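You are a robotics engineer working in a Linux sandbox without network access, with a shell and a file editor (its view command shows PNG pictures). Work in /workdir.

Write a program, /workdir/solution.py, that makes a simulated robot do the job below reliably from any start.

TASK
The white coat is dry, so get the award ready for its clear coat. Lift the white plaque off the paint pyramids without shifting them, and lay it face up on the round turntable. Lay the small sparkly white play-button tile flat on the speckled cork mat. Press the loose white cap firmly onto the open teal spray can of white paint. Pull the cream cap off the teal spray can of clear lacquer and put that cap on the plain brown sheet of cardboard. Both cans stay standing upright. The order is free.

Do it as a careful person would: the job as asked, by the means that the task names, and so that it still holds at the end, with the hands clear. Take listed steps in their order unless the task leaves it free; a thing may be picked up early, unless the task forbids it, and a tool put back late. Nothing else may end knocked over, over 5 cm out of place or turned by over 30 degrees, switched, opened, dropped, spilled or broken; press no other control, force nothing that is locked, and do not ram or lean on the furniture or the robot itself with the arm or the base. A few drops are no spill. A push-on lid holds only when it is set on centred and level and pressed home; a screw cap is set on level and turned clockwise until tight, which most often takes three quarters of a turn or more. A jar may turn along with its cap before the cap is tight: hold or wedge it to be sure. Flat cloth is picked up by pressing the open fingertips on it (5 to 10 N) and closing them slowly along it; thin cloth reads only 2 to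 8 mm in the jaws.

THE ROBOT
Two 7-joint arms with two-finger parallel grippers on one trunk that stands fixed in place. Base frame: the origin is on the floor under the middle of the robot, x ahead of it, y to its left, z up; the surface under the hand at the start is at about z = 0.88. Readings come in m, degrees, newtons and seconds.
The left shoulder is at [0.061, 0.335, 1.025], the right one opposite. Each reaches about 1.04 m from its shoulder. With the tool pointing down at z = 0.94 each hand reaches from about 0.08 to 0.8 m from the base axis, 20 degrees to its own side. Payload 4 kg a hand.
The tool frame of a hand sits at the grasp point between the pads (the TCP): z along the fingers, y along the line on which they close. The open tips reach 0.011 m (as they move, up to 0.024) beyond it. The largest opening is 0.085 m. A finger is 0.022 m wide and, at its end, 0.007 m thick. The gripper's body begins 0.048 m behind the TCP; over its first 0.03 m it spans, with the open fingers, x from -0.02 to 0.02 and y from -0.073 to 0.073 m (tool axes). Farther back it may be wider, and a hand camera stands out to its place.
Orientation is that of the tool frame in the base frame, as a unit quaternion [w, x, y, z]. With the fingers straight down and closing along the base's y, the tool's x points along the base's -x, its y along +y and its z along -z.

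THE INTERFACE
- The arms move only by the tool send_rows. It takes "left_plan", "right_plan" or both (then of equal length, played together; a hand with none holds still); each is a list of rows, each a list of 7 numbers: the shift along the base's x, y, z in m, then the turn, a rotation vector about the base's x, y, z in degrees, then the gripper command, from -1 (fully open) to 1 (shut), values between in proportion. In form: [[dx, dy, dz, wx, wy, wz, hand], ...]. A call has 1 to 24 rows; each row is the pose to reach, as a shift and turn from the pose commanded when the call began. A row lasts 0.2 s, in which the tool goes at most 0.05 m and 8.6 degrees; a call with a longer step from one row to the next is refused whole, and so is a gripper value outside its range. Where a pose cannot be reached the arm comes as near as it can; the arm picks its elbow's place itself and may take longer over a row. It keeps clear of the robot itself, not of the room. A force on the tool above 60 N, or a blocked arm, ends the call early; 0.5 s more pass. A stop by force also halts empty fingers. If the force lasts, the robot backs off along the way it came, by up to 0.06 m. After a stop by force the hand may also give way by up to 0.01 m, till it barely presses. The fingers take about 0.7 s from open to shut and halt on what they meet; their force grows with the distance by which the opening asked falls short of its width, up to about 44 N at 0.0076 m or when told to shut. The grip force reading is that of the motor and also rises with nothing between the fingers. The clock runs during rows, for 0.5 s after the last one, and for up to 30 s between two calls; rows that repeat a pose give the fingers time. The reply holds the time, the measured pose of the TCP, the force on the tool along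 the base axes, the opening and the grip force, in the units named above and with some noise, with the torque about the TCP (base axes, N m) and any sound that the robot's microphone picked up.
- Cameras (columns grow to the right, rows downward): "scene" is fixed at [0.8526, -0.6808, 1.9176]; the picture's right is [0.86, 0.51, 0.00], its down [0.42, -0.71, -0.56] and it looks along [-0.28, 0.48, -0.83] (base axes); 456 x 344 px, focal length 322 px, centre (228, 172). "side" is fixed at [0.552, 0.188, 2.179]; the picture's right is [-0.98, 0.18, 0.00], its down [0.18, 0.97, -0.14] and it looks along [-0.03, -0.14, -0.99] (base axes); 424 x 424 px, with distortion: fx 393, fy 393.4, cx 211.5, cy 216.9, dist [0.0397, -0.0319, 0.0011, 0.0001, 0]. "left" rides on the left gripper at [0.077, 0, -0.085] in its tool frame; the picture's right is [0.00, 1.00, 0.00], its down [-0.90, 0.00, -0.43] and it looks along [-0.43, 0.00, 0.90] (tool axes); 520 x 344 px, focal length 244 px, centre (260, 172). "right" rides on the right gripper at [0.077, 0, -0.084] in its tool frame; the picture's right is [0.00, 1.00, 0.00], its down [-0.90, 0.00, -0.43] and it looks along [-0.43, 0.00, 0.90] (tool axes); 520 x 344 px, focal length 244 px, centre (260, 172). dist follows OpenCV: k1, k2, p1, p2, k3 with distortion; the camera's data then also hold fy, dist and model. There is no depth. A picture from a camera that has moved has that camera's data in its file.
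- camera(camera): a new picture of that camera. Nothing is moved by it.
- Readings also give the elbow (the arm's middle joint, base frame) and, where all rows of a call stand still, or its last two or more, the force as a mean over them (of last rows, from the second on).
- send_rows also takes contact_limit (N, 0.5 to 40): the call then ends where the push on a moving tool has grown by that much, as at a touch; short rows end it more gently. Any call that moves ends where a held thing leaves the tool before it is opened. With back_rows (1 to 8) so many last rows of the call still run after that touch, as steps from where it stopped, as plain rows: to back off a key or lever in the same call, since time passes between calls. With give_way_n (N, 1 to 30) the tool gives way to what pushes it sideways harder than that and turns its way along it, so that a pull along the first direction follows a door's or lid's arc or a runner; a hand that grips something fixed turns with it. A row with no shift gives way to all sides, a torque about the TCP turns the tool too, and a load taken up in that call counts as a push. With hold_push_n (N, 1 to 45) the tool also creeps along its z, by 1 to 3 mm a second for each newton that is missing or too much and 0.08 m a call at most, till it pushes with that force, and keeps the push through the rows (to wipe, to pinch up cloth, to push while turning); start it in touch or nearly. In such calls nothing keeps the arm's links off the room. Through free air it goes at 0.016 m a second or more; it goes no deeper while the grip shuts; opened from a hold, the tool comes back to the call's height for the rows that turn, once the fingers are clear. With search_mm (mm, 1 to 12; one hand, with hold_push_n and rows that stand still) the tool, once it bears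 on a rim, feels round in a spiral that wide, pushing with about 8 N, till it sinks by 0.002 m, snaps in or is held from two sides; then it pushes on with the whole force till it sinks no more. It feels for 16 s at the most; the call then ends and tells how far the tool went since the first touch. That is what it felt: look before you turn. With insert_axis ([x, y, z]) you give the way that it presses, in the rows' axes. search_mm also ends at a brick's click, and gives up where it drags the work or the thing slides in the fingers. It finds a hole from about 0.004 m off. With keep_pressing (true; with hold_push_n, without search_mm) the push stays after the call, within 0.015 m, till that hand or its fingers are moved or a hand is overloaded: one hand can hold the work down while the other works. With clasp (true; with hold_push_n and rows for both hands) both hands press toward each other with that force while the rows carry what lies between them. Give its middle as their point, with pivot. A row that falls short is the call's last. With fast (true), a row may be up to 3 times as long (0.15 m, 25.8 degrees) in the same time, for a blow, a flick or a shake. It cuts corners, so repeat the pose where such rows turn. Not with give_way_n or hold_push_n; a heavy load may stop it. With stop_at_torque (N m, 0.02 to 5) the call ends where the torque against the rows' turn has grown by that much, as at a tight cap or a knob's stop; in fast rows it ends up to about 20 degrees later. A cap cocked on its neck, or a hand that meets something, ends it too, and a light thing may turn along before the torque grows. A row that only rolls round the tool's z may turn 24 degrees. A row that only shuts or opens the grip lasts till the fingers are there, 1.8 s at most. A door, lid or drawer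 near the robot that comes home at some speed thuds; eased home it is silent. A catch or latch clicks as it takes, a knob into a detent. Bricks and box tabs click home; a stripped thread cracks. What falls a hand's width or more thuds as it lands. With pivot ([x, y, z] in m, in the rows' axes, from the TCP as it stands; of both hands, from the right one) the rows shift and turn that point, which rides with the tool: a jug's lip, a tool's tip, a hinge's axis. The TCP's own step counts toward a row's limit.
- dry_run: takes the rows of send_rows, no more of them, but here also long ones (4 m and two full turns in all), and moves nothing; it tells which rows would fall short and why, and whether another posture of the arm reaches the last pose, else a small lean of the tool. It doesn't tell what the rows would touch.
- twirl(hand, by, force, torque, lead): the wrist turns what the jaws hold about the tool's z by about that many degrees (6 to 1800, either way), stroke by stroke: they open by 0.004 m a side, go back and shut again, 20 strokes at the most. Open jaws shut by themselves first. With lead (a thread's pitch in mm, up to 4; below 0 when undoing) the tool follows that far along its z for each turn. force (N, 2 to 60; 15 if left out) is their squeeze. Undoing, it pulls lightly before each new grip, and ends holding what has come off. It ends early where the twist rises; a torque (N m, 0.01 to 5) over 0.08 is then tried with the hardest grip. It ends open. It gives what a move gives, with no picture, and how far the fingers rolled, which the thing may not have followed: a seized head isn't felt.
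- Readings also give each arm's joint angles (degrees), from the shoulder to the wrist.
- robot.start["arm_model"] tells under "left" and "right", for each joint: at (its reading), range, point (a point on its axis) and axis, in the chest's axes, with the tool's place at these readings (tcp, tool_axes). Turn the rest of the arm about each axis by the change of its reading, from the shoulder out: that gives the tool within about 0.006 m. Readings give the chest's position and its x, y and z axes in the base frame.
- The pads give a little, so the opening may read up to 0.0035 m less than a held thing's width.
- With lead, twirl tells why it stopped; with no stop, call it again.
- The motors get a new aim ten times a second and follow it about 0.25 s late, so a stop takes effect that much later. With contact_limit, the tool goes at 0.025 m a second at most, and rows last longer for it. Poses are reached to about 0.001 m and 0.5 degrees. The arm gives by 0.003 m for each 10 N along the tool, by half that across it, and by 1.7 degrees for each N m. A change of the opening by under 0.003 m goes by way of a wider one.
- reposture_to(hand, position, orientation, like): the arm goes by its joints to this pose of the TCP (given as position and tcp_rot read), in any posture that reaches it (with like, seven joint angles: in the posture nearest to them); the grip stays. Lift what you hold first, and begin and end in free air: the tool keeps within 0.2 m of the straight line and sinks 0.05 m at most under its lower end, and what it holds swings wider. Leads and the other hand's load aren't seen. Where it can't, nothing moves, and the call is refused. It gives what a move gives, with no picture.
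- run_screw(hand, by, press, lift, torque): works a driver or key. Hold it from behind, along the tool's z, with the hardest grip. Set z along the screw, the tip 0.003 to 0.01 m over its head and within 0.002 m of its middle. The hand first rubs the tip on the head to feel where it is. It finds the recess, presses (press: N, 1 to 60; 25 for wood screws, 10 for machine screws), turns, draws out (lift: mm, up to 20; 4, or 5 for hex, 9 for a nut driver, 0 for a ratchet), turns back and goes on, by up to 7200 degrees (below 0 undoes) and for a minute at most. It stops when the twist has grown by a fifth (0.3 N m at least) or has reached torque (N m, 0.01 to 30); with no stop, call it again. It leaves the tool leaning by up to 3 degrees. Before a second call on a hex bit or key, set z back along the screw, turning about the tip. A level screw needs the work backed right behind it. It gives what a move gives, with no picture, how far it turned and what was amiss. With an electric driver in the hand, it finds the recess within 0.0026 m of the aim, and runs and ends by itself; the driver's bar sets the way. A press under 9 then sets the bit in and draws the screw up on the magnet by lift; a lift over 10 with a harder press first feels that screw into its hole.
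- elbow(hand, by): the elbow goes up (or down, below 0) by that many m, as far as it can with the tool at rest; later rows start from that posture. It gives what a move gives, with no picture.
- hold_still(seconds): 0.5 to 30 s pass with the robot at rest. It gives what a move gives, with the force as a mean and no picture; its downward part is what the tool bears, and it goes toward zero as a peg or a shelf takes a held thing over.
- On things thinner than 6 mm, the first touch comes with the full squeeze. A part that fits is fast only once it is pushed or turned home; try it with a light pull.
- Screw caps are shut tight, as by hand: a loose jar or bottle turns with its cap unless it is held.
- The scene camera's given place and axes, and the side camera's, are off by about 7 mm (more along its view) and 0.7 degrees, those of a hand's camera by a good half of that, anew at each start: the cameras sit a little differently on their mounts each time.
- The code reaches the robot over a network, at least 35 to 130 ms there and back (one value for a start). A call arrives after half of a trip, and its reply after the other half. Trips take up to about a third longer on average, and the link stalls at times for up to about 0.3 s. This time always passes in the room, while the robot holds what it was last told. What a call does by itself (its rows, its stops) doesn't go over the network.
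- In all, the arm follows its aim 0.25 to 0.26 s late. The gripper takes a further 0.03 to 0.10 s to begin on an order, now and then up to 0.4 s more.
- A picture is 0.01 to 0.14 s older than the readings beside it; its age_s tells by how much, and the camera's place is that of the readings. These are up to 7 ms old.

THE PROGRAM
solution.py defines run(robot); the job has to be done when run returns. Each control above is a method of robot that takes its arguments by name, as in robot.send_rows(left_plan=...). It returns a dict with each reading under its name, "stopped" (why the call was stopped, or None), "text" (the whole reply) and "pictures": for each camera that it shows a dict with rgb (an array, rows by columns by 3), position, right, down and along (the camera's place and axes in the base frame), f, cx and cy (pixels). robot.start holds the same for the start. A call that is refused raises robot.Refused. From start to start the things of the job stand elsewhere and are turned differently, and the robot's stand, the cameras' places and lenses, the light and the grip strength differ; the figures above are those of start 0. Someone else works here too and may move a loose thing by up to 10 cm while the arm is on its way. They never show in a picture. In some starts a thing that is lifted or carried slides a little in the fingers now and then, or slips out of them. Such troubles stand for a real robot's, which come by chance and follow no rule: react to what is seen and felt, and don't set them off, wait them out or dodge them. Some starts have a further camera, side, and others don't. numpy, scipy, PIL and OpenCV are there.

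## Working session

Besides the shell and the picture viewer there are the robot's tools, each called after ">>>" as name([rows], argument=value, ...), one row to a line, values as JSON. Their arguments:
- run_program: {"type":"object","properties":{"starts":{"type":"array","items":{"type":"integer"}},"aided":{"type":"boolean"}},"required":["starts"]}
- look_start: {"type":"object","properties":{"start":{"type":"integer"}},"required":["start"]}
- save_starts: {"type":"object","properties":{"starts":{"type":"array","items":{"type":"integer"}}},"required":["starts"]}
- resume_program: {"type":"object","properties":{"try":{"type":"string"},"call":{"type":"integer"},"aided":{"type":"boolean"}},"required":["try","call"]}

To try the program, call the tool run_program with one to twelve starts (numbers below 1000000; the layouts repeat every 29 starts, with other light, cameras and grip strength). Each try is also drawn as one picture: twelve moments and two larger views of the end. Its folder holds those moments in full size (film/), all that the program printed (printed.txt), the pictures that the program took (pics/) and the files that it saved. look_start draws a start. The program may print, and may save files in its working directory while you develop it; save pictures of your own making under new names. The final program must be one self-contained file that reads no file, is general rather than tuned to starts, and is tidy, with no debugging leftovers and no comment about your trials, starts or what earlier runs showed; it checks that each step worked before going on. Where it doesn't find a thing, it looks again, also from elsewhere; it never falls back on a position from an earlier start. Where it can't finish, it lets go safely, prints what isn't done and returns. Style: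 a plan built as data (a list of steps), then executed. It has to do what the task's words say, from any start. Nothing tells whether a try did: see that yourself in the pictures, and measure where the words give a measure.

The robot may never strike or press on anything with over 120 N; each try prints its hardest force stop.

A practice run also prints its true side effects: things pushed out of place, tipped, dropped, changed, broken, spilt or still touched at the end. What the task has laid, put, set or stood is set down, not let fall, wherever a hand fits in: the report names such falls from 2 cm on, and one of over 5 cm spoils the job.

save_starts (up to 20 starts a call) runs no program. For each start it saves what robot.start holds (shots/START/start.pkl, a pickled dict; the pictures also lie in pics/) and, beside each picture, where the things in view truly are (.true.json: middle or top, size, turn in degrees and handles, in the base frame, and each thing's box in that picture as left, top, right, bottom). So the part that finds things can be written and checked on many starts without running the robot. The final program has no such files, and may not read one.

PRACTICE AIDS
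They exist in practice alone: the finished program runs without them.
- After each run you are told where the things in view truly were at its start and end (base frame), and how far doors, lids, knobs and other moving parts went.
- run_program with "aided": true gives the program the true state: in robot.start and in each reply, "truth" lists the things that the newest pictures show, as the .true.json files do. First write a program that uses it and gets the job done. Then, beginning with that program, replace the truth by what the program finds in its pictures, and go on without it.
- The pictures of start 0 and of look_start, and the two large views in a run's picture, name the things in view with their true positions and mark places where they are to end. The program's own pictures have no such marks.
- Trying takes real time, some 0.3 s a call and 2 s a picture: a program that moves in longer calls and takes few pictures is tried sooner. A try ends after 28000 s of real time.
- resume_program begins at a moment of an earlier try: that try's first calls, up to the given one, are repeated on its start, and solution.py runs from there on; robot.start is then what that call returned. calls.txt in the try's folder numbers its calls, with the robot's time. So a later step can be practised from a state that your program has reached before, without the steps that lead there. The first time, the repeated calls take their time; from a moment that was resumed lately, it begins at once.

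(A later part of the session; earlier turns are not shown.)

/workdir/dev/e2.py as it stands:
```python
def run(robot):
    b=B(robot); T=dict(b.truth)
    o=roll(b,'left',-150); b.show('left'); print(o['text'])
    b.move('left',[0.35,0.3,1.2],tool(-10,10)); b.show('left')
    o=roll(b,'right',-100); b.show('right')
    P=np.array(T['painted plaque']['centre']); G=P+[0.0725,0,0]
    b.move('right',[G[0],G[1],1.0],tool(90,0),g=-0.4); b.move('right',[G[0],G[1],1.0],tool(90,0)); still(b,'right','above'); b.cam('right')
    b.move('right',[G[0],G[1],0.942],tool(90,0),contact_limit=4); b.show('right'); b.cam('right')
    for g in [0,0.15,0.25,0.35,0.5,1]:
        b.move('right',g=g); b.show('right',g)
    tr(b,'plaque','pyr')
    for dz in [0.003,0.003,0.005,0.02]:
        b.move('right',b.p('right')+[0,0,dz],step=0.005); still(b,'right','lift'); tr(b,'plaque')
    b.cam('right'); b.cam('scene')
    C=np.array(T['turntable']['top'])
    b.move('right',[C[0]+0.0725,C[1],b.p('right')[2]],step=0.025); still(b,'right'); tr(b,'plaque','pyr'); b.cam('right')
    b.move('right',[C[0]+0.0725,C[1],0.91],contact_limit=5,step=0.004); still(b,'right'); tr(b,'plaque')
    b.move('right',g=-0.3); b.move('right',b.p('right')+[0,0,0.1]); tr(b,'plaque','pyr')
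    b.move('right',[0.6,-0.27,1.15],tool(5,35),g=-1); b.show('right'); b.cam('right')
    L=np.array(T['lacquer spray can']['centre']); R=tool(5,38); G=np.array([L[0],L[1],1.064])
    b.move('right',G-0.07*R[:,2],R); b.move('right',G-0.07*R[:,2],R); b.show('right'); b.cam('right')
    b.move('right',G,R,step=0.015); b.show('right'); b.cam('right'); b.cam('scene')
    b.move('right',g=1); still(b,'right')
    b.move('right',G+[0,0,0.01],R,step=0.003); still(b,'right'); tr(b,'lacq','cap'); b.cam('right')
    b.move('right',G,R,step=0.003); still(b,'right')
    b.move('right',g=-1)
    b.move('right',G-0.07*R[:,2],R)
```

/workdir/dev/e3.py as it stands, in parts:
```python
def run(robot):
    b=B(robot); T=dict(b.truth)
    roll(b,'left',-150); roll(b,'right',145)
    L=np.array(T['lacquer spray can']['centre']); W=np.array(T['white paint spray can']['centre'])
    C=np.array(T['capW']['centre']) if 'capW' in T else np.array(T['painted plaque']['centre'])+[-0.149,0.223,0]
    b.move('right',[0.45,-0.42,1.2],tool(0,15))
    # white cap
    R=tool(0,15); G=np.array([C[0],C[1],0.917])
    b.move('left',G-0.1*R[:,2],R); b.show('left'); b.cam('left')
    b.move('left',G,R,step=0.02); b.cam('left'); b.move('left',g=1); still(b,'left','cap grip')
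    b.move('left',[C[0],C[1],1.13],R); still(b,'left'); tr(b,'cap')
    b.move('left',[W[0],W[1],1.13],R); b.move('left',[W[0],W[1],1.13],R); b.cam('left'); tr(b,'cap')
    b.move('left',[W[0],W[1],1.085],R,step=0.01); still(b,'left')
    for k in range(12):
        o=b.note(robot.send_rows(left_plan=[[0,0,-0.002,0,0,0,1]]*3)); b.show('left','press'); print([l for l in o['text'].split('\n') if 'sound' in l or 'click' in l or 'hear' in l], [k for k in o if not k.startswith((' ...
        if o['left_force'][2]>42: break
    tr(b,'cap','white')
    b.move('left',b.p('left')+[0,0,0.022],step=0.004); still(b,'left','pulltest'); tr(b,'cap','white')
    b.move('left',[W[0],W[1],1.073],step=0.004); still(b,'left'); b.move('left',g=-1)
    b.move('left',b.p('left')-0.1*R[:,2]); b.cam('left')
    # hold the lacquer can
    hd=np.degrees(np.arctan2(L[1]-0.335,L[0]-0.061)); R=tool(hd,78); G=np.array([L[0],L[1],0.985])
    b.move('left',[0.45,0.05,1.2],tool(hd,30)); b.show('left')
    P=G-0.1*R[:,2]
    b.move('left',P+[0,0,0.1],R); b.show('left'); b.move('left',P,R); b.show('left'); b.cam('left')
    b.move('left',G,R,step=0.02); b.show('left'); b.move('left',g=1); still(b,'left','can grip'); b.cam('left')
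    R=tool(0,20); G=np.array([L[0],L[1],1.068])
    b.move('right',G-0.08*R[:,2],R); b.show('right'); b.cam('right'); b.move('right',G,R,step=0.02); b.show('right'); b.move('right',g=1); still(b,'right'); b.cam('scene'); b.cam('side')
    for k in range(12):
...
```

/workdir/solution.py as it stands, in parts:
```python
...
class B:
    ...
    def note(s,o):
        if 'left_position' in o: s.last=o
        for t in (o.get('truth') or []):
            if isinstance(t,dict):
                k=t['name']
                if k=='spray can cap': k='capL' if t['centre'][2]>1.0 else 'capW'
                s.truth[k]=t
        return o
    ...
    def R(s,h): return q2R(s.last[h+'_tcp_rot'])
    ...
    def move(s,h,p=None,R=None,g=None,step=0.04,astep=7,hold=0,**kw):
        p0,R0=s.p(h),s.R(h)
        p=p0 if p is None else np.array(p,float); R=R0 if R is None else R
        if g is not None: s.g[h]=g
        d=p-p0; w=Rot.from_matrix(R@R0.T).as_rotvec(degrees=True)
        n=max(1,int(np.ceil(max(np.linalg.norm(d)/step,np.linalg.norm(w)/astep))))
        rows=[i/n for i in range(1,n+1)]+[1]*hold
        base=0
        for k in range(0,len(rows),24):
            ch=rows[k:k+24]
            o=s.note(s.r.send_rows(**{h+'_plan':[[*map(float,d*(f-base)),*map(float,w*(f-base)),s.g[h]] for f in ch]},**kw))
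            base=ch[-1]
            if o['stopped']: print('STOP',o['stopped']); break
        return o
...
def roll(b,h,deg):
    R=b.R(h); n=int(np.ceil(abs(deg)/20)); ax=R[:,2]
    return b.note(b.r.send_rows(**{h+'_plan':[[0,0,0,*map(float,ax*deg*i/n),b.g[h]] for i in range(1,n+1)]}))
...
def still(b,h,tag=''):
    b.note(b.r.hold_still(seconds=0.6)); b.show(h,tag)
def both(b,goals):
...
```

View /workdir/dev/m.png

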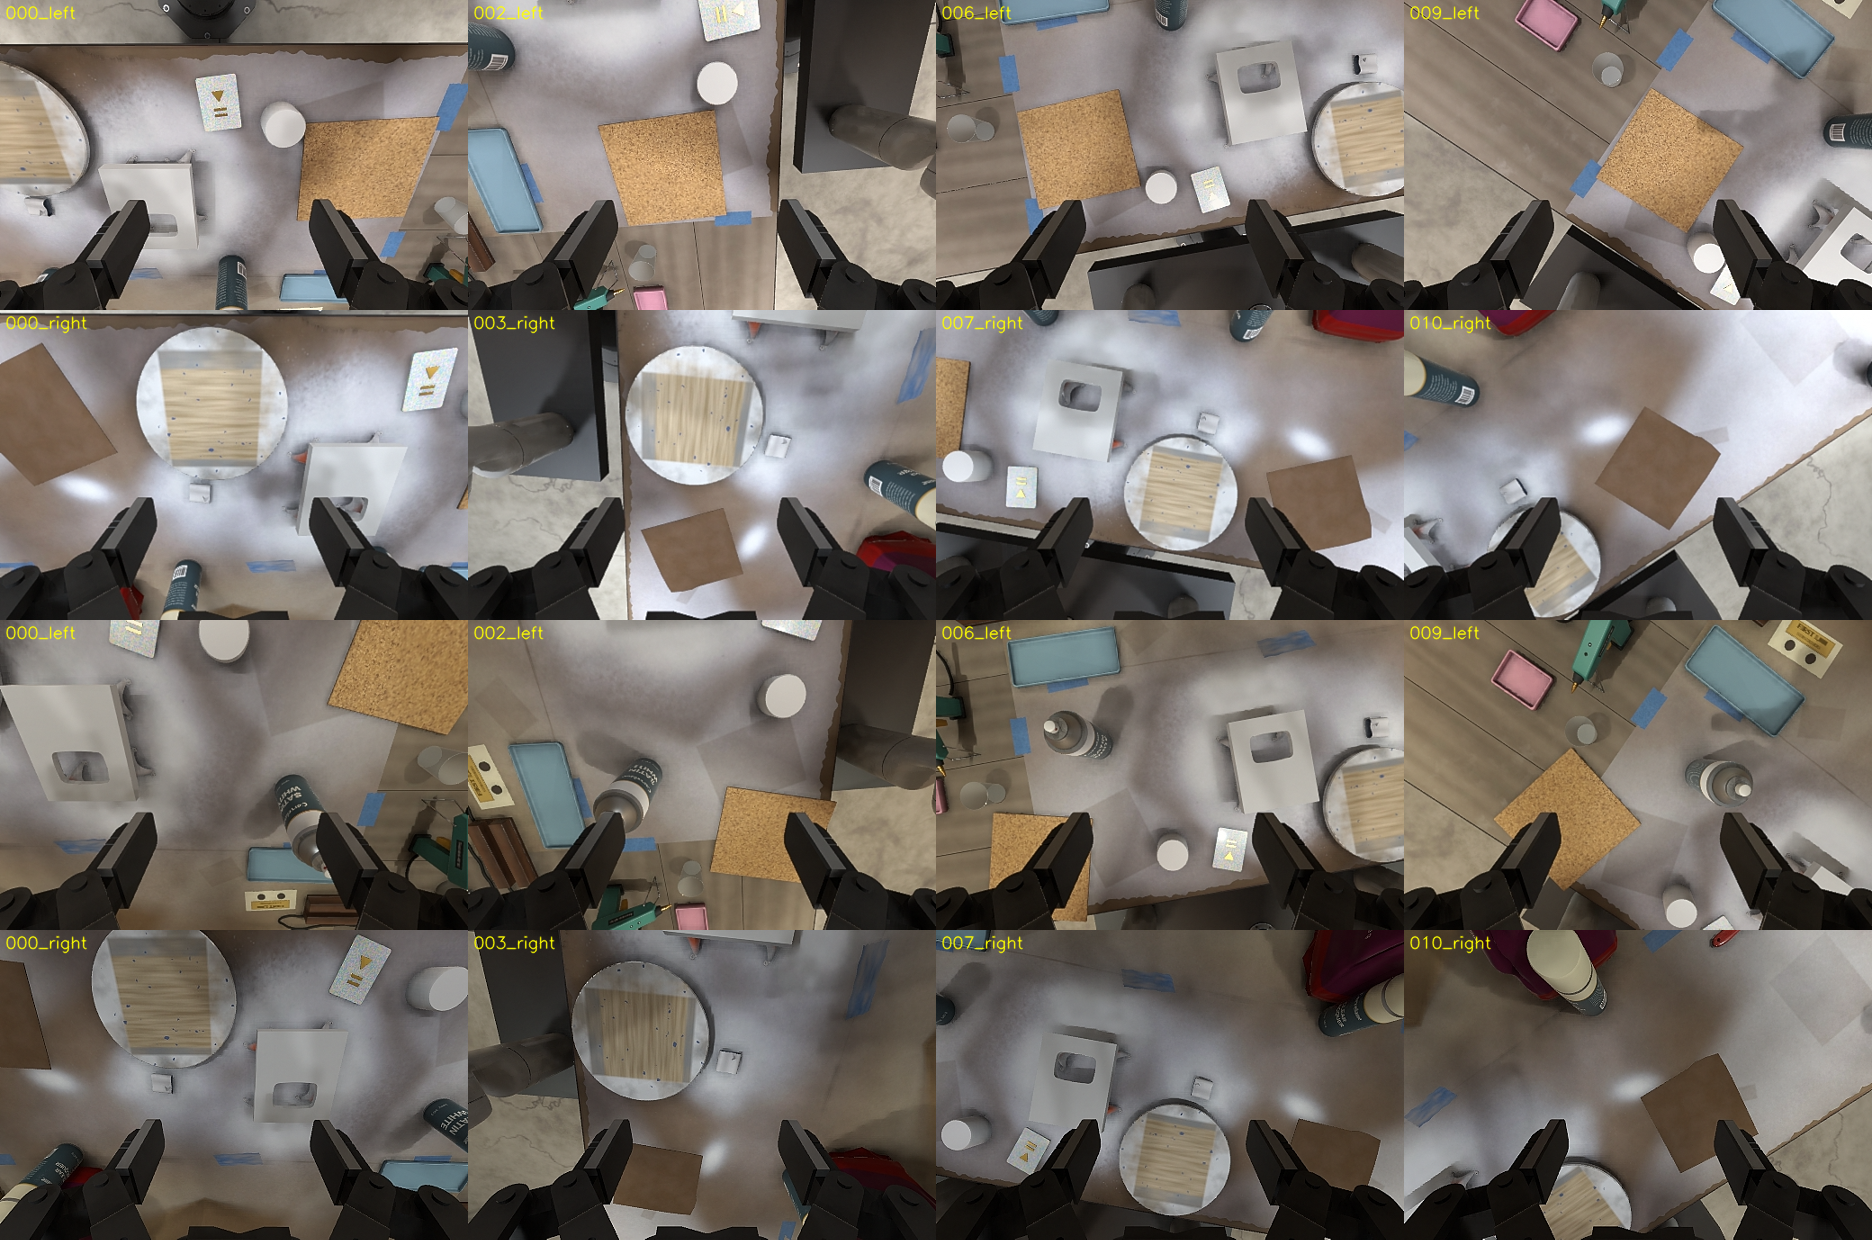

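```bash
cd /workdir/dev; cat > p0_head.py <<'E'
"""Get the award ready for its clear coat.

The hand cameras find the things by their known shapes.  PLAN, at the end of
the file, lists the steps; each is carried out, checked and, if need be, tried
again.  Lengths are in metres, angles in degrees and forces in newtons.
"""
from dataclasses import dataclass, field, replace
from itertools import product

import cv2
import numpy as np
from scipy.spatial.transform import Rotation

TABLE = 0.88
UP = np.array([0.0, 0.0, 1.0])
OPEN = 0.085


class Trouble(Exception):
    """A step has gone wrong; the text tells how."""


def turn(vector):
    """The rotation matrix of a rotation vector in degrees."""
    return Rotation.from_rotvec(vector, degrees=True).as_matrix()


def turn_vector(matrix):
    return Rotation.from_matrix(matrix).as_rotvec(degrees=True)


def wrap(angle, period=360.0):
    return (angle + period / 2) % period - period / 2


def bearing(vector):
    return float(np.degrees(np.arctan2(vector[1], vector[0])))


def level(angle):
    """The level unit vector with that bearing."""
    return np.array([np.cos(np.radians(angle)), np.sin(np.radians(angle)), 0.0])


def length(vector):
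    return float(np.linalg.norm(vector))

E
cat > p1_arm.py <<'E'

# ------------------------------------------------------------------ the arms

@dataclass(frozen=True)
class Pose:
    """A tool pose whose fingers close along a level line.

    The hand camera lies on the side of `heading`, and the fingers lean from
    straight down toward that side by `tilt`.
    """
    at: np.ndarray
    heading: float
    tilt: float

    @property
    def rot(self):
        return turn(UP * self.heading) @ turn([0, -self.tilt, 0]) @ np.diag([1.0, -1.0, -1.0])

    def shifted(self, by):
        return replace(self, at=self.at + by)

    def raised(self, by):
        return self.shifted(UP * by)

    def at_height(self, z):
        return self.raised(z - self.at[2])

    def backed(self, by):
        return self.shifted(-by * self.rot[:, 2])

    def toward(self, other, share):
        return Pose(self.at + share * (other.at - self.at),
                    self.heading + share * (other.heading - self.heading),
                    self.tilt + share * (other.tilt - self.tilt))


def steps_along(poses, shift, angle):
    """The poses after the first, filled in so that no step is longer than asked."""
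    steps = []
    for a, b in zip(poses, poses[1:]):
        turned = np.hypot(b.heading - a.heading, b.tilt - a.tilt)
        count = int(np.ceil(max(length(b.at - a.at) / shift, turned / angle) - 1e-6))
        steps += [a.toward(b, k / count) for k in range(1, count + 1)]
    return steps or [poses[-1]]


def tip_reach(opening):
    """How far the fingertips, which swing on links, stand out beyond the TCP."""
    link = 0.0572
    return 0.0243 - link + np.sqrt(link ** 2 - (opening / 2 - 0.005) ** 2)


class Link:
    """The robot, with its newest readings."""

    def __init__(self, robot):
        self.robot = robot
        self.readings = robot.start

    def call(self, control, **arguments):
        try:
            reply = getattr(self.robot, control)(**arguments)
        except self.robot.Refused as refusal:
            raise Trouble(f"{control} was refused: {refusal}") from refusal
        if "left_position" in reply:
            self.readings = reply
        return reply


class Arm:
    UPPER, FORE, HAND = 0.4208, 0.3143, 0.3095

    def __init__(self, link, name):
        self.link, self.name = link, name
        self.side = 1 if name == "left" else -1
        self.shoulder = np.array([0.061, 0.335 * self.side, 1.025])
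        self.asked_opening = OPEN
        self.load = None
        self.pose = self.measured_pose(near=self.outward(self.position))

    def reading(self, key):
        return np.array(self.link.readings[f"{self.name}_{key}"])

    @property
    def position(self):
        return self.reading("position")

    @property
    def rot(self):
        return Rotation.from_quat(np.roll(self.reading("tcp_rot"), -1)).as_matrix()

    @property
    def opening(self):
        return float(self.reading("opening"))

    def measured_pose(self, near):
        rot = self.rot
        heading = near + wrap(bearing(rot[:, 1]) + 90 - near)
        tilt = np.degrees(np.arctan2(rot[:, 2] @ level(heading), -rot[2, 2]))
        return Pose(self.position, heading, float(tilt))

    def outward(self, point):
        """The bearing of a point from the shoulder."""
        return bearing(point - self.shoulder)

    # What the arm can reach, and the room that it takes.

    def wrist_and_elbow(self, pose):
        wrist = pose.at - self.HAND * pose.rot[:, 2]
        span = length(wrist - self.shoulder)
        along = (wrist - self.shoulder) / span
        above = UP - along[2] * along
        base = (self.UPPER ** 2 - self.FORE ** 2 + span ** 2) / (2 * span)
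        rise = np.sqrt(max(self.UPPER ** 2 - base ** 2, 0.0))
        return wrist, self.shoulder + base * along + rise * above / max(length(above), 1e-6)

    def slack(self, pose):
        """How far inside its reach the arm is at a pose; below 0 outside."""
        wrist, elbow = self.wrist_and_elbow(pose)
        offset = wrist - self.shoulder
        bend = np.degrees(np.arccos(np.clip((wrist - elbow) @ pose.rot[:, 2] / self.FORE, -1, 1)))
        return min(0.726 - length(offset), length(offset) - 0.265,
                   length(offset[:2]) - 0.08, offset[0] + 0.02, (116 - bend) / 200)

    def drawn_in(self, pose):
        """The pose, moved toward the shoulder as far as is needed to reach it."""
        inward = -level(self.outward(pose.at))
        for distance in np.arange(0, 0.3, 0.01):
            if self.slack(pose.shifted(distance * inward)) > 0.005:
                return pose.shifted(distance * inward)
        return pose

    def balls(self, pose, opening=OPEN):
        """Balls (x, y, z, radius) that cover the hand and the forearm."""
        hand = [(0, 0, -depth, 0.047) for depth in (0.115, 0.15, 0.19, 0.23, 0.27, 0.31)]
        hand.append((0.077, 0, -0.09, 0.03))
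        for side in (-1, 1):
            finger = side * (opening / 2 + 0.005)
            hand += [(0, finger, tip_reach(opening) - 0.011, 0.011), (0, finger, -0.015, 0.013),
                     (0, finger, -0.035, 0.018), (0, side * 0.052, -0.062, 0.023),
                     (0, side * 0.018, -0.07, 0.023), (0.055, side * 0.025, -0.16, 0.025)]
        hand = np.array(hand)
        hand[:, :3] = pose.at + hand[:, :3] @ pose.rot.T
        wrist, elbow = self.wrist_and_elbow(pose)
        forearm = [(*(wrist + share * (elbow - wrist)), 0.05) for share in (0.2, 0.4, 0.6)]
        return np.vstack([hand, forearm])

    # Motion.

    def rows(self, poses):
        start, hand = self.pose, 1 - 2 * self.asked_opening / OPEN
        return [[*map(float, pose.at - start.at), *map(float, turn_vector(pose.rot @ start.rot.T)),
                 float(hand)] for pose in poses]

    def can_follow(self, poses):
        steps = steps_along([self.pose, *poses], 0.2, 30)
        reply = self.link.call("dry_run", **{f"{self.name}_plan": self.rows(steps[:24])})
        return f"{self.name} hand would fall short" not in reply

    def send(self, steps, **options):
        reply = self.link.call("send_rows", **{f"{self.name}_plan": self.rows(steps)}, **options)
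        self.pose = steps[-1]
        if reply["stopped"]:
            self.pose = self.measured_pose(near=self.pose.heading)
        return reply

    def go(self, *poses, step=0.048, angle=8.0):
        """Move through free air."""
        steps = steps_along([self.pose, *poses], step, angle)
        for first in range(0, len(steps), 20):
            reply = self.send(steps[first:first + 20])
            if reply["stopped"]:
                raise Trouble(f"the {self.name} hand was stopped: {reply['stopped']}")
            if length(self.position - self.pose.at) > 0.012:
                self.pose = self.measured_pose(near=self.pose.heading)
                raise Trouble(f"the {self.name} hand did not get where it was sent")

    def trim(self, goal):
        """Go to a near pose, and take out what the reading shows to be left over."""
        self.go(goal, step=0.015)
        for _ in range(2):
            if length(self.position - goal.at) < 0.0007:
                break
            self.pose = replace(self.pose, at=self.position)
            self.go(goal)

    def feel(self, goal, force, step=0.004):
        """Creep toward a pose till the push grows by `force`; gives (touched, sounds)."""
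        steps, sounds = steps_along([self.pose, goal], step, 1.0), ""
        for first in range(0, len(steps), 24):
            reply = self.send(steps[first:first + 24], contact_limit=force)
            sounds += str(reply.get("heard", ""))
            if reply["stopped"]:
                return True, sounds
        return False, sounds

    def set_opening(self, opening):
        self.asked_opening = opening
        self.send([self.pose] * 2)

    def push(self):
        """The upward force on the tool at rest."""
        self.link.call("hold_still", seconds=0.6)
        return float(self.reading("force")[2])

E
cat > p2_things.py <<'E'

# ---------------------------------------------------------------- the things

@dataclass
class Thing:
    """A rounded prism: a box of half sizes `half`, grown sideways by `radius`."""
    name: str
    half: tuple
    radius: float
    height: float
    foot: np.ndarray = None
    rot: np.ndarray = field(default_factory=lambda: np.eye(3))
    capped: bool = False

    @property
    def yaw(self):
        return bearing(self.rot[:, 0])

    @property
    def lean(self):
        return float(np.degrees(np.arccos(np.clip(self.rot[2, 2], -1, 1))))

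    @property
    def top(self):
        return self.foot[2] + self.height

    def point(self, x=0.0, y=0.0, z=0.0):
        return self.foot + self.rot @ [x, y, z]

    def distance(self, points):
        local = (points - self.foot) @ self.rot
        beside = np.linalg.norm(np.maximum(np.abs(local[:, :2]) - self.half, 0), axis=1) - self.radius
        beyond = np.maximum(local[:, 2] - self.height, -local[:, 2])
        outside = np.hypot(np.maximum(beside, 0), np.maximum(beyond, 0))
        return outside + np.minimum(np.maximum(beside, beyond), 0)

    def balls(self):
        """Balls (x, y, z, radius) on the corners and edges, for a thing that is carried."""
        outline = [np.add(np.multiply(self.half, side), self.radius * np.array(side) / length(side))
                   for side in product((-1, 0, 1), repeat=2) if any(side)]
        return np.array([(*self.point(x, y, z), 0.002) for x, y in outline for z in (0, self.height)])


CAN_RIM = 0.156
PYRAMID_HEIGHT = 0.047
WINDOW_MIDDLE, WINDOW_HALF = 0.029, (0.028, 0.0405)


def the_things():
    return {thing.name: thing for thing in (
        Thing("turntable", (0, 0), 0.12, 0.029),
        Thing("plaque", (0.089, 0.073), 0, 0.019),
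        Thing("mat", (0.115, 0.11), 0, 0.005),
        Thing("cardboard", (0.104, 0.1), 0, 0.001),
        Thing("tile", (0.045, 0.0325), 0, 0.006),
        Thing("white can", (0, 0), 0.033, 0.206),
        Thing("lacquer can", (0, 0), 0.033, 0.206, capped=True),
        Thing("white cap", (0, 0), 0.0315, 0.05),
        Thing("cream cap", (0, 0), 0.0315, 0.05))}

E
cat > p4_job.py <<'E'

# ------------------------------------------------------------------- the job

@dataclass
class Grasp:
    """A way to take a thing: `place` gives the tool pose for the thing as it lies."""
    place: callable
    width: float
    cost: float
    opening: float = OPEN


@dataclass
class Load:
    """A held thing, with its foot and axes in the tool frame."""
    thing: Thing
    foot: np.ndarray
    rot: np.ndarray
    width: float

    def carried_to(self, at, rot):
        return replace(self.thing, foot=at + rot @ self.foot, rot=rot @ self.rot)


class Job:
    CRUISE = TABLE + 0.255
    HOVER = 0.10

    def __init__(self, robot):
        self.link = Link(robot)
        self.arms = {name: Arm(self.link, name) for name in ("left", "right")}
        self.things = the_things()
        self.fixtures = []
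        self.eyes = Eyes(self.link, self.arms, self.things)

    # Finding a way.

    def clearance(self, arm, pose, apart_from=(), opening=OPEN):
        """The least gap between the arm at a pose, with its load, and all else."""
        balls = arm.balls(pose, opening)
        if arm.load:
            balls = np.vstack([balls, arm.load.carried_to(pose.at, pose.rot).balls()])
            apart_from = (*apart_from, arm.load.thing)
        gaps = [1.0]
        for thing in (*self.things.values(), *self.fixtures):
            in_the_way = thing.foot is not None and thing.top > TABLE + 0.012
            if in_the_way and not any(thing is other for other in apart_from):
                gaps.append(np.min(thing.distance(balls[:, :3]) - balls[:, 3]))
        for other in self.arms.values():
            if other is not arm:
                others = other.balls(other.pose, other.opening)
                apart = np.linalg.norm(balls[:, None, :3] - others[None, :, :3], axis=2)
                gaps.append(np.min(apart - balls[:, None, 3] - others[None, :, 3]) + 0.01)
        return float(min(gaps))

    def strain(self, arm, poses, apart_from=(), opening=OPEN):
        """A cost for working at these poses: low in easy reach and with room around."""
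        slack = min(arm.slack(pose) for pose in poses)
        if slack < 0:
            return np.inf
        gap = min(self.clearance(arm, pose, apart_from, opening) for pose in poses)
        if gap < 0.004:
            return np.inf
        askew = max(abs(pose.heading - arm.outward(pose.at)) for pose in poses)
        return 25 * max(0.04 - slack, 0) + 60 * max(0.035 - gap, 0) + (askew / 110) ** 2

    def routes(self, arm, goal, low):
        """Ways to a pose, best first: low ones for a load, else over all that stands."""
        start = arm.pose
        across = np.cross(UP, level(bearing(goal.at - start.at)))
        lowest = max(start.at[2], goal.at[2])
        heights = [max(lowest, self.CRUISE) + more for more in (0, 0.04, 0.08)]
        if low:
            heights = [z for z in lowest + np.array([0, 0.02, 0.05]) if z < heights[0]] + heights
        if length((goal.at - start.at)[:2]) < 0.04 and abs(goal.heading - start.heading) < 15:
            yield [goal]
        for z, bend in product(heights, (0, 0.06, -0.06, 0.12, -0.12, 0.18, -0.18)):
            up, down = arm.drawn_in(start.at_height(z)), arm.drawn_in(goal.at_height(z))
            yield [up, arm.drawn_in(up.toward(down, 0.5).shifted(bend * across)), down, goal]

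    def route(self, arm, goal, then=(), low=False):
        """A clear way to a pose from which the arm can go on through `then`, or None."""
        opening = arm.opening
        ends = [(pose.at, self.clearance(arm, pose, opening=opening)) for pose in (arm.pose, goal)]

        def clear(pose):
            needed = min([0.03] + [gap - 0.003 + 0.1 * length(pose.at - at) for at, gap in ends])
            return arm.slack(pose) > -0.006 and self.clearance(arm, pose, opening=opening) > needed

        asked = 0
        for way in self.routes(arm, goal, low):
            if all(map(clear, steps_along([arm.pose, *way], 0.025, 10))):
                if arm.can_follow([*way, *then]):
                    return way
                asked += 1
                if asked == 2:
                    break
        return None

    def travel(self, arm, options, low=False):
        """Go to the first pose of the cheapest option (cost, poses, tag) that has a way."""
        options = sorted((option for option in options if np.isfinite(option[0])),
                         key=lambda option: option[0])
        for _, poses, tag in options[:4] + options[4:60:4]:
            way = self.route(arm, poses[0], poses[1:], low)
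            if way:
                arm.go(*way, step=0.03 if arm.load else 0.048, angle=6.0 if arm.load else 8.0)
                return tag
        raise Trouble(f"the {arm.name} hand finds no way to where it is needed")

    def park(self, arm):
        """Take the hand up to its own side, clear of the work."""
        rest = Pose(np.array([0.42, 0.43 * arm.side, TABLE + 0.33]), 15.0 * arm.side, 22.0)
        if length(arm.pose.at - rest.at) > 0.01:
            self.travel(arm, [(0, [rest], None)])

    # Looking.

    def survey(self):
        for (x, y, heading, tilt) in ((0.42, 0.25, -95, 8), (0.42, 0.2, -10, 22),
                                      (0.52, 0.24, -5, 42), (0.47, 0.46, 30, 25)):
            for arm in self.arms.values():
                arm.go(Pose(np.array([x, y * arm.side, TABLE + (0.32 if tilt < 10 else 0.37)]),
                            float(heading * arm.side), float(tilt)))
                self.eyes.take(arm)
        self.eyes.find_all()
        plaque = self.things["plaque"]
        self.fixtures.append(Thing("pyramids", (0.08, 0.065), 0.02, PYRAMID_HEIGHT,
                                   plaque.foot - UP * PYRAMID_HEIGHT, plaque.rot))

    def look(self, arm, thing):
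        """Look at a thing from where the hand is; gives how far it lies from where it was."""
        before = thing.point(*thing.half)
        if not self.eyes.look(arm, thing):
            self.search(arm, thing)
            return np.inf
        return length(thing.point(*thing.half) - before)

    def search(self, arm, thing):
        if not self.eyes.search(arm, thing):
            raise Trouble(f"the {thing.name} is not to be found")

    # Taking and setting down.

    def take(self, arm, thing, grasps, apart_from=()):
        """Close the hand on a thing, looking again at each stage of the way in."""
        apart_from = (thing, *apart_from)
        for _ in range(5):
            options = []
            for grasp in grasps():
                pose = grasp.place()
                poses = [pose.backed(self.HOVER), pose]
                cost = grasp.cost + self.strain(arm, poses, apart_from, grasp.opening)
                if pose.tilt > 55:
                    poses.insert(0, arm.drawn_in(replace(poses[0].at_height(self.CRUISE), tilt=50.0)))
                options.append((cost, poses, (grasp, pose.tilt > 55)))
            grasp, from_the_side = self.travel(arm, options)
            arm.asked_opening = grasp.opening
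            if self.look(arm, thing) > 0.02:
                continue
            if from_the_side:
                arm.go(grasp.place().backed(self.HOVER))
                if self.look(arm, thing) > 0.02:
                    continue
            arm.go(grasp.place().backed(0.06))
            if self.look(arm, thing) < 0.008 and self.close_on(arm, thing, grasp):
                return
            arm.go(arm.pose.backed(0.05))
        raise Trouble(f"the {arm.name} hand gets no hold of the {thing.name}")

    def close_on(self, arm, thing, grasp):
        pose = grasp.place()
        arm.go(pose.backed(0.045))
        touched, _ = arm.feel(pose, 5.0, step=0.005)
        if not touched or length(arm.position - pose.at) < 0.004:
            arm.trim(pose)
            self.eyes.take(arm, thing)
            arm.set_opening(min(grasp.width + 0.004, arm.opening))
            arm.set_opening(0.0)
            if abs(arm.opening - grasp.width) < 0.005:
                arm.load = Load(thing, arm.rot.T @ (thing.foot - arm.position),
                                arm.rot.T @ thing.rot, arm.opening)
                return True
            arm.set_opening(grasp.opening)
        arm.go(pose.backed(0.06), step=0.02)
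        return False

    def check_load(self, arm):
        """Make sure that the load is still held, and see how it sits in the fingers."""
        load = arm.load
        if abs(arm.opening - load.width) > 0.006:
            raise Trouble(f"the {load.thing.name} has slipped from the fingers")
        self.follow_load(arm)
        if self.eyes.look_in_hand(arm, load.thing):
            load.foot = arm.rot.T @ (load.thing.foot - arm.position)
            load.rot = arm.rot.T @ load.thing.rot

    @staticmethod
    def follow_load(arm):
        carried = arm.load.carried_to(arm.position, arm.rot)
        arm.load.thing.foot, arm.load.thing.rot = carried.foot, carried.rot

    @staticmethod
    def holding_at(arm, foot, heading):
        """The pose with that heading that puts the load's foot at a point."""
        pose = Pose(np.zeros(3), heading, arm.pose.tilt)
        return pose.shifted(foot - pose.rot @ arm.load.foot)

    def carry(self, arm, target, spots, above, headings, apart_from=()):
        """Carry the load to `above` over one of the spots (cost, function giving the point)."""
        for _ in range(4):
            options = []
            for (cost, spot), heading in product(spots, headings):
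                pose = self.holding_at(arm, spot(), heading)
                poses = [pose.raised(above), pose]
                cost += self.strain(arm, poses, (target, *apart_from))
                options.append((cost + abs(heading - arm.pose.heading) / 200, poses, spot))
            spot = self.travel(arm, options, low=True)
            self.check_load(arm)
            if self.look(arm, target) < 0.02:
                return spot
        raise Trouble(f"the {arm.load.thing.name} cannot be brought to the {target.name}")

    def set_down(self, arm, foot):
        """Lower the load till it rests with its foot at about that point, and let go."""
        pose = self.holding_at(arm, foot, arm.pose.heading)
        arm.go(pose.raised(0.012), step=0.02)
        touched, _ = arm.feel(pose.raised(-0.012), 5.0, step=0.002)
        if not touched:
            raise Trouble(f"the {arm.load.thing.name} finds nothing to rest on")
        self.let_go(arm)

    def let_go(self, arm):
        """Open the fingers, and draw the hand back from what it held."""
        self.follow_load(arm)
        width, arm.load = arm.load.width, None
        arm.set_opening(min(width + 0.022, OPEN))
        arm.go(arm.pose.backed(0.04), step=0.015)
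        arm.asked_opening = OPEN
        arm.go(arm.drawn_in(arm.pose.backed(self.HOVER - 0.04)))

    def headings(self, arm, point, spread=120, step=15):
        return [arm.outward(point) + off for off in range(-spread, spread + 1, step)]

    # Grasps.

    def plaque_grasps(self, arm, plaque):
        """One finger goes into the window, the other outside the bar beside it."""
        width = plaque.half[1] - WINDOW_HALF[1]
        bars = [(0.0, plaque.half[0] - width / 2, 0.0, 90)]
        bars += [(1.5, WINDOW_MIDDLE, side * (plaque.half[1] - width / 2), 0) for side in (-1, 1)]

        def place(x, y, facing, tilt):
            depth = tip_reach(width) * np.cos(np.radians(tilt)) + 0.011 * np.sin(np.radians(tilt))
            at = plaque.point(x, y, depth + 0.002)
            pose = Pose(at, arm.outward(at) + wrap(plaque.yaw + facing - arm.outward(at)), tilt)
            return pose.shifted(-0.012 * np.sin(np.radians(tilt)) * level(pose.heading))

        return [Grasp(lambda way=(x, y, facing + flip, tilt): place(*way), width,
                      cost + tilt / 30, opening=width + 0.024)
                for (cost, x, y, facing), flip, tilt in product(bars, (0, 180), (0, 8, 16, 24))]

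    def tile_grasps(self, arm, tile):
        width = 2 * tile.half[1]

        def place(flip):
            at = tile.point(z=tip_reach(width) + 0.0008)
            return Pose(at, arm.outward(at) + wrap(tile.yaw + flip - arm.outward(at)), 0.0)

        return [Grasp(lambda flip=flip: place(flip), width, 0.0) for flip in (0, 180)]

    def round_grasps(self, arm, thing, height, tilts, width):
        """Across a cap or a can, from any side; `tilts` holds pairs of cost and tilt."""
        return [Grasp(lambda way=(heading, tilt): Pose(thing.point(z=height), *way), width, cost)
                for (cost, tilt), heading in product(tilts, self.headings(arm, thing.foot))]

    def take_can(self, arm, can):
        tilts = [(0.0, 78.0), (0.3, 72.0), (0.3, 84.0)]
        self.take(arm, can, lambda: self.round_grasps(arm, can, 0.088, tilts, 2 * can.radius))

    # The steps.

    def lay(self, arm, thing, target, spots, lift, headings):
        """Lift the load straight up, set it down on the target, and see that it lies there."""
        arm.go(arm.pose.raised(lift), step=0.008)
        self.check_load(arm)
        spots = [(cost, lambda x=x, y=y: target.point(x, y, target.height)) for cost, x, y in spots]
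        spot = self.carry(arm, target, spots, 0.03, headings, self.fixtures)
        self.set_down(arm, spot())
        self.look(arm, thing)

    def lay_plaque(self, hand, thing, target):
        arm, plaque, turntable = self.arms[hand], self.things[thing], self.things[target]
        self.take(arm, plaque, lambda: self.plaque_grasps(arm, plaque), (turntable, *self.fixtures))
        headings = [arm.pose.heading + off for off in range(-60, 61, 15)]
        self.lay(arm, plaque, turntable, [(0, 0, 0)], 0.025, headings)

    def lay_tile(self, hand, thing, target):
        arm, tile, mat = self.arms[hand], self.things[thing], self.things[target]
        self.take(arm, tile, lambda: self.tile_grasps(arm, tile))
        spots = [(20 * np.hypot(x, y), x, y) for x, y in product((-0.03, 0, 0.03), repeat=2)]
        self.lay(arm, tile, mat, spots, 0.03, self.headings(arm, mat.foot, 90, 30))

    def press_cap_on(self, hand, thing, target):
        arm, cap, can = self.arms[hand], self.things[thing], self.things[target]
        grip, above = 0.036, 0.06

        def tilts():
            for tilt in (8.0, 16.0, 24.0, 32.0, 40.0, 48.0):
                over = Pose(can.point(z=CAN_RIM + above + grip), arm.outward(can.foot), tilt)
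                if arm.slack(over) > 0:
                    yield tilt / 40 + 25 * max(0.06 - arm.slack(over), 0), tilt

        self.take(arm, cap, lambda: self.round_grasps(arm, cap, grip, list(tilts()), 2 * cap.radius))
        arm.go(arm.pose.raised(0.03), step=0.01)
        self.check_load(arm)
        headings = self.headings(arm, can.foot, 45)
        self.carry(arm, can, [(0, lambda: can.point(z=CAN_RIM) - 0.06 * level(arm.outward(can.foot)))],
                   above, headings)
        seat = self.holding_at(arm, can.point(z=CAN_RIM), arm.pose.heading)
        arm.go(seat.raised(above), step=0.02)
        self.check_load(arm)
        seat = self.holding_at(arm, can.point(z=CAN_RIM), arm.pose.heading)
        arm.trim(seat.raised(0.03))
        arm.go(seat.raised(0.012), step=0.006)
        _, sounds = arm.feel(seat.raised(-0.022), 22.0, step=0.002)
        if "snap" not in sounds:
            raise Trouble("the cap does not snap on")
        can.capped = True
        self.let_go(arm)
        self.look(arm, can)

    def shift_can(self, arm, can, foot):
        """Carry a can, just clear of the table, to another place, turned as it was."""
        self.take_can(arm, can)
        arm.go(arm.pose.raised(0.008), step=0.004)
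        self.check_load(arm)
        arm.go(self.holding_at(arm, foot + UP * 0.008, arm.pose.heading), step=0.015)
        self.check_load(arm)
        self.set_down(arm, foot)
        self.look(arm, can)

    def pull_cap_off(self, hand, thing, source, target):
        arm, cap = self.arms[hand], self.things[thing]
        can, sheet = self.things[source], self.things[target]
        holder = next(other for other in self.arms.values() if other is not arm)
        home = None
        beyond = length((can.foot - holder.shoulder)[:2]) - 1.005
        if beyond > 0:
            home = can.foot.copy()
            self.shift_can(arm, can, home - (beyond + 0.02) * level(holder.outward(home)))
        self.park(arm)
        self.take_can(holder, can)
        cap.foot = can.point(z=CAN_RIM)
        tilts = [(abs(tilt - 30) / 30, float(tilt)) for tilt in (14, 22, 30, 38, 46)]
        self.take(arm, cap, lambda: self.round_grasps(arm, cap, 0.033, tilts, 2 * cap.radius), (can,))
        arm.go(arm.pose.raised(0.024), step=0.003)
        arm.go(arm.drawn_in(arm.pose.raised(0.045)), step=0.012)
        can.capped = False
        self.check_load(arm)
        self.let_go(holder)
        self.park(holder)
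        spots = [(20 * np.hypot(x, y), x, y) for x, y in product((-0.03, 0, 0.03), repeat=2)]
        self.lay(arm, cap, sheet, spots, 0.0, self.headings(arm, sheet.foot))
        if home is not None:
            self.shift_can(arm, can, home)


PLAN = [
    {"do": Job.lay_plaque, "hand": "right", "thing": "plaque", "target": "turntable"},
    {"do": Job.press_cap_on, "hand": "left", "thing": "white cap", "target": "white can"},
    {"do": Job.lay_tile, "hand": "left", "thing": "tile", "target": "mat"},
    {"do": Job.pull_cap_off, "hand": "right", "thing": "cream cap", "source": "lacquer can",
     "target": "cardboard"},
]


def run(robot):
    job = Job(robot)
    job.survey()
    for step in PLAN:
        arguments = {key: value for key, value in step.items() if key != "do"}
        try:
            step["do"](job, **arguments)
        except Trouble as trouble:
            print("trouble:", step["thing"], trouble)
            arm = job.arms[step["hand"]]
            job.eyes.take(arm)
            job.link.call("hold_still", seconds=1.0)
            job.eyes.take(arm)
            for arm in job.arms.values():
                arm.load = None
                arm.set_opening(OPEN)
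                arm.go(arm.drawn_in(arm.pose.backed(0.08)))
                job.park(arm)
        job.park(job.arms[step["hand"]])
E
cat > p3_truth.py <<'E'

NAMES={'painted plaque':'plaque','turntable plate':'turntable','opal play button':'tile','cork mat':'mat','white paint spray can':'white can','lacquer spray can':'lacquer can','cardboard scrap':'cardboard'}
class Eyes:
    def __init__(s,link,arms,things):
        s.link,s.arms,s.things=link,arms,things; s.seen=[]; s.seen.append(link.robot.start['truth'])
    def take(s,arm,thing=None):
        s.link.tag=thing.name if thing else None
        o=s.link.call('camera',camera=arm.name); s.seen.append(o['truth']); return o['truth']
    def apply(s,truth,thing):
        best=None
        for t in truth:
            if NAMES.get(t['name'])==thing.name: best=t if (best is None or 'centre' in t) else best
            elif t['name']=='spray can cap' and thing.name.endswith('cap') and (t['centre'][1]>-0.05)==(thing.name=='white cap'): best=t
        if best is None: return False
        c=np.array(best.get('centre',best.get('top')),float)
        if thing.name=='turntable': c[2]=TABLE
        elif 'foot_top_z' in best: c[2]-=best['size'][2]/2
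        else: c[2]=TABLE
        if abs(c[2]-TABLE)<0.0016: c[2]=TABLE
        thing.foot=c; thing.rot=turn(UP*(best.get('yaw',0)+(90 if thing.name=='plaque' else 0)))
        return True
    def find_all(s):
        for truth in s.seen:
            for th in s.things.values():
                if th.name!='cream cap': s.apply(truth,th)
    def look(s,arm,thing):
        return s.apply(s.take(arm,thing),thing) or s.search(arm,thing)
    def search(s,arm,thing):
        s.link.tag=None
        return any(s.apply(s.link.call('camera',camera=c)['truth'],thing) for c in ('side','scene')) or True
    def look_in_hand(s,arm,thing):
        return s.apply(s.take(arm,thing),thing)
E
cat > p9_log.py <<'E'

# ---- development logging
import pickle, sys, traceback, time
_LOG=[]; _TXT=open('trace.txt','w')
_call=Link.call
def _logged(self,control,**a):
    who=[]; f=sys._getframe(1)
    while f and len(who)<6:
        if f.f_code.co_name not in('send','run','_run','<genexpr>','<lambda>','<listcomp>') and f.f_code.co_filename==_logged.__code__.co_filename: who.append(f.f_code.co_name)
        f=f.f_back
    who='<'.join(who)
    r=_call(self,control,**a); R=self.readings
    if control=='camera':
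        p=dict(r['pictures'][a['camera']]); p['png']=cv2.imencode('.png',p.pop('rgb')[...,::-1])[1]
        _LOG.append(dict(cam=a['camera'],pic=p,truth=r.get('truth'),read={k:v for k,v in R.items() if k not in('pictures','truth','text')},who=who,tag=getattr(self,'tag',None)))
        mv=''
        for t in r.get('truth') or []:
            k=t['name']+('W' if t['name']=='spray can cap' and t['centre'][1]>-0.05 else '')
            if 'centre' in t and 'size' in t and k!='paint pyramid':
                old=_POS.get(k); _POS[k]=t['centre']
                if old and length(np.subtract(old,t['centre']))>0.0015: mv+=f" [{k} {old}->{t['centre']} yaw {t['yaw']} tilt {t['tilt']}]"
        print(f"#{len(_LOG)-1} camera {a['camera']} {who} {getattr(self,'tag',None)}{mv}",file=_TXT)
    elif control=='dry_run':
        if 'short' in r['text']: print('   dry',who,r['text'][:200],file=_TXT)
    else:
        for h in ('left','right'):
            if f'{h}_plan' in a or a.get('hand')==h or control=='hold_still':
                n=len(a.get(f'{h}_plan',[]))
                print(f"{R['time']:6.1f} {h[0].upper()} {who} n{n} p{R[h+'_position']} F{R[h+'_force']} T{R[h+'_wrist_torque']} op{R[h+'_opening']} J{[int(j) for j in R[h+'_joint angles']]} {r.get('heard') or ''} {(r['stopped'] or '')[:150]}",file=_TXT)
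    _TXT.flush()
    return r
_POS={}
Link.call=_logged
_run=run
def run(robot):
    for c,p in robot.start['pictures'].items():
        p=dict(p); p['png']=cv2.imencode('.png',p.pop('rgb')[...,::-1])[1]
        _LOG.append(dict(cam=c,pic=p,truth=robot.start.get('truth'),read={k:v for k,v in robot.start.items() if k not in('pictures','truth','text')},who='start',tag=None))
    try: _run(robot)
    except Exception:
        traceback.print_exc(file=_TXT); print(traceback.format_exc()[-400:])
    finally:
        _TXT.close(); pickle.dump(_LOG,open('log.pkl','wb'))
E
cat p0_head.py p1_arm.py p2_things.py p3_truth.py p4_job.py p9_log.py > ../solution.py; python3 -m py_compile ../solution.py
```

```text
(no output)
```

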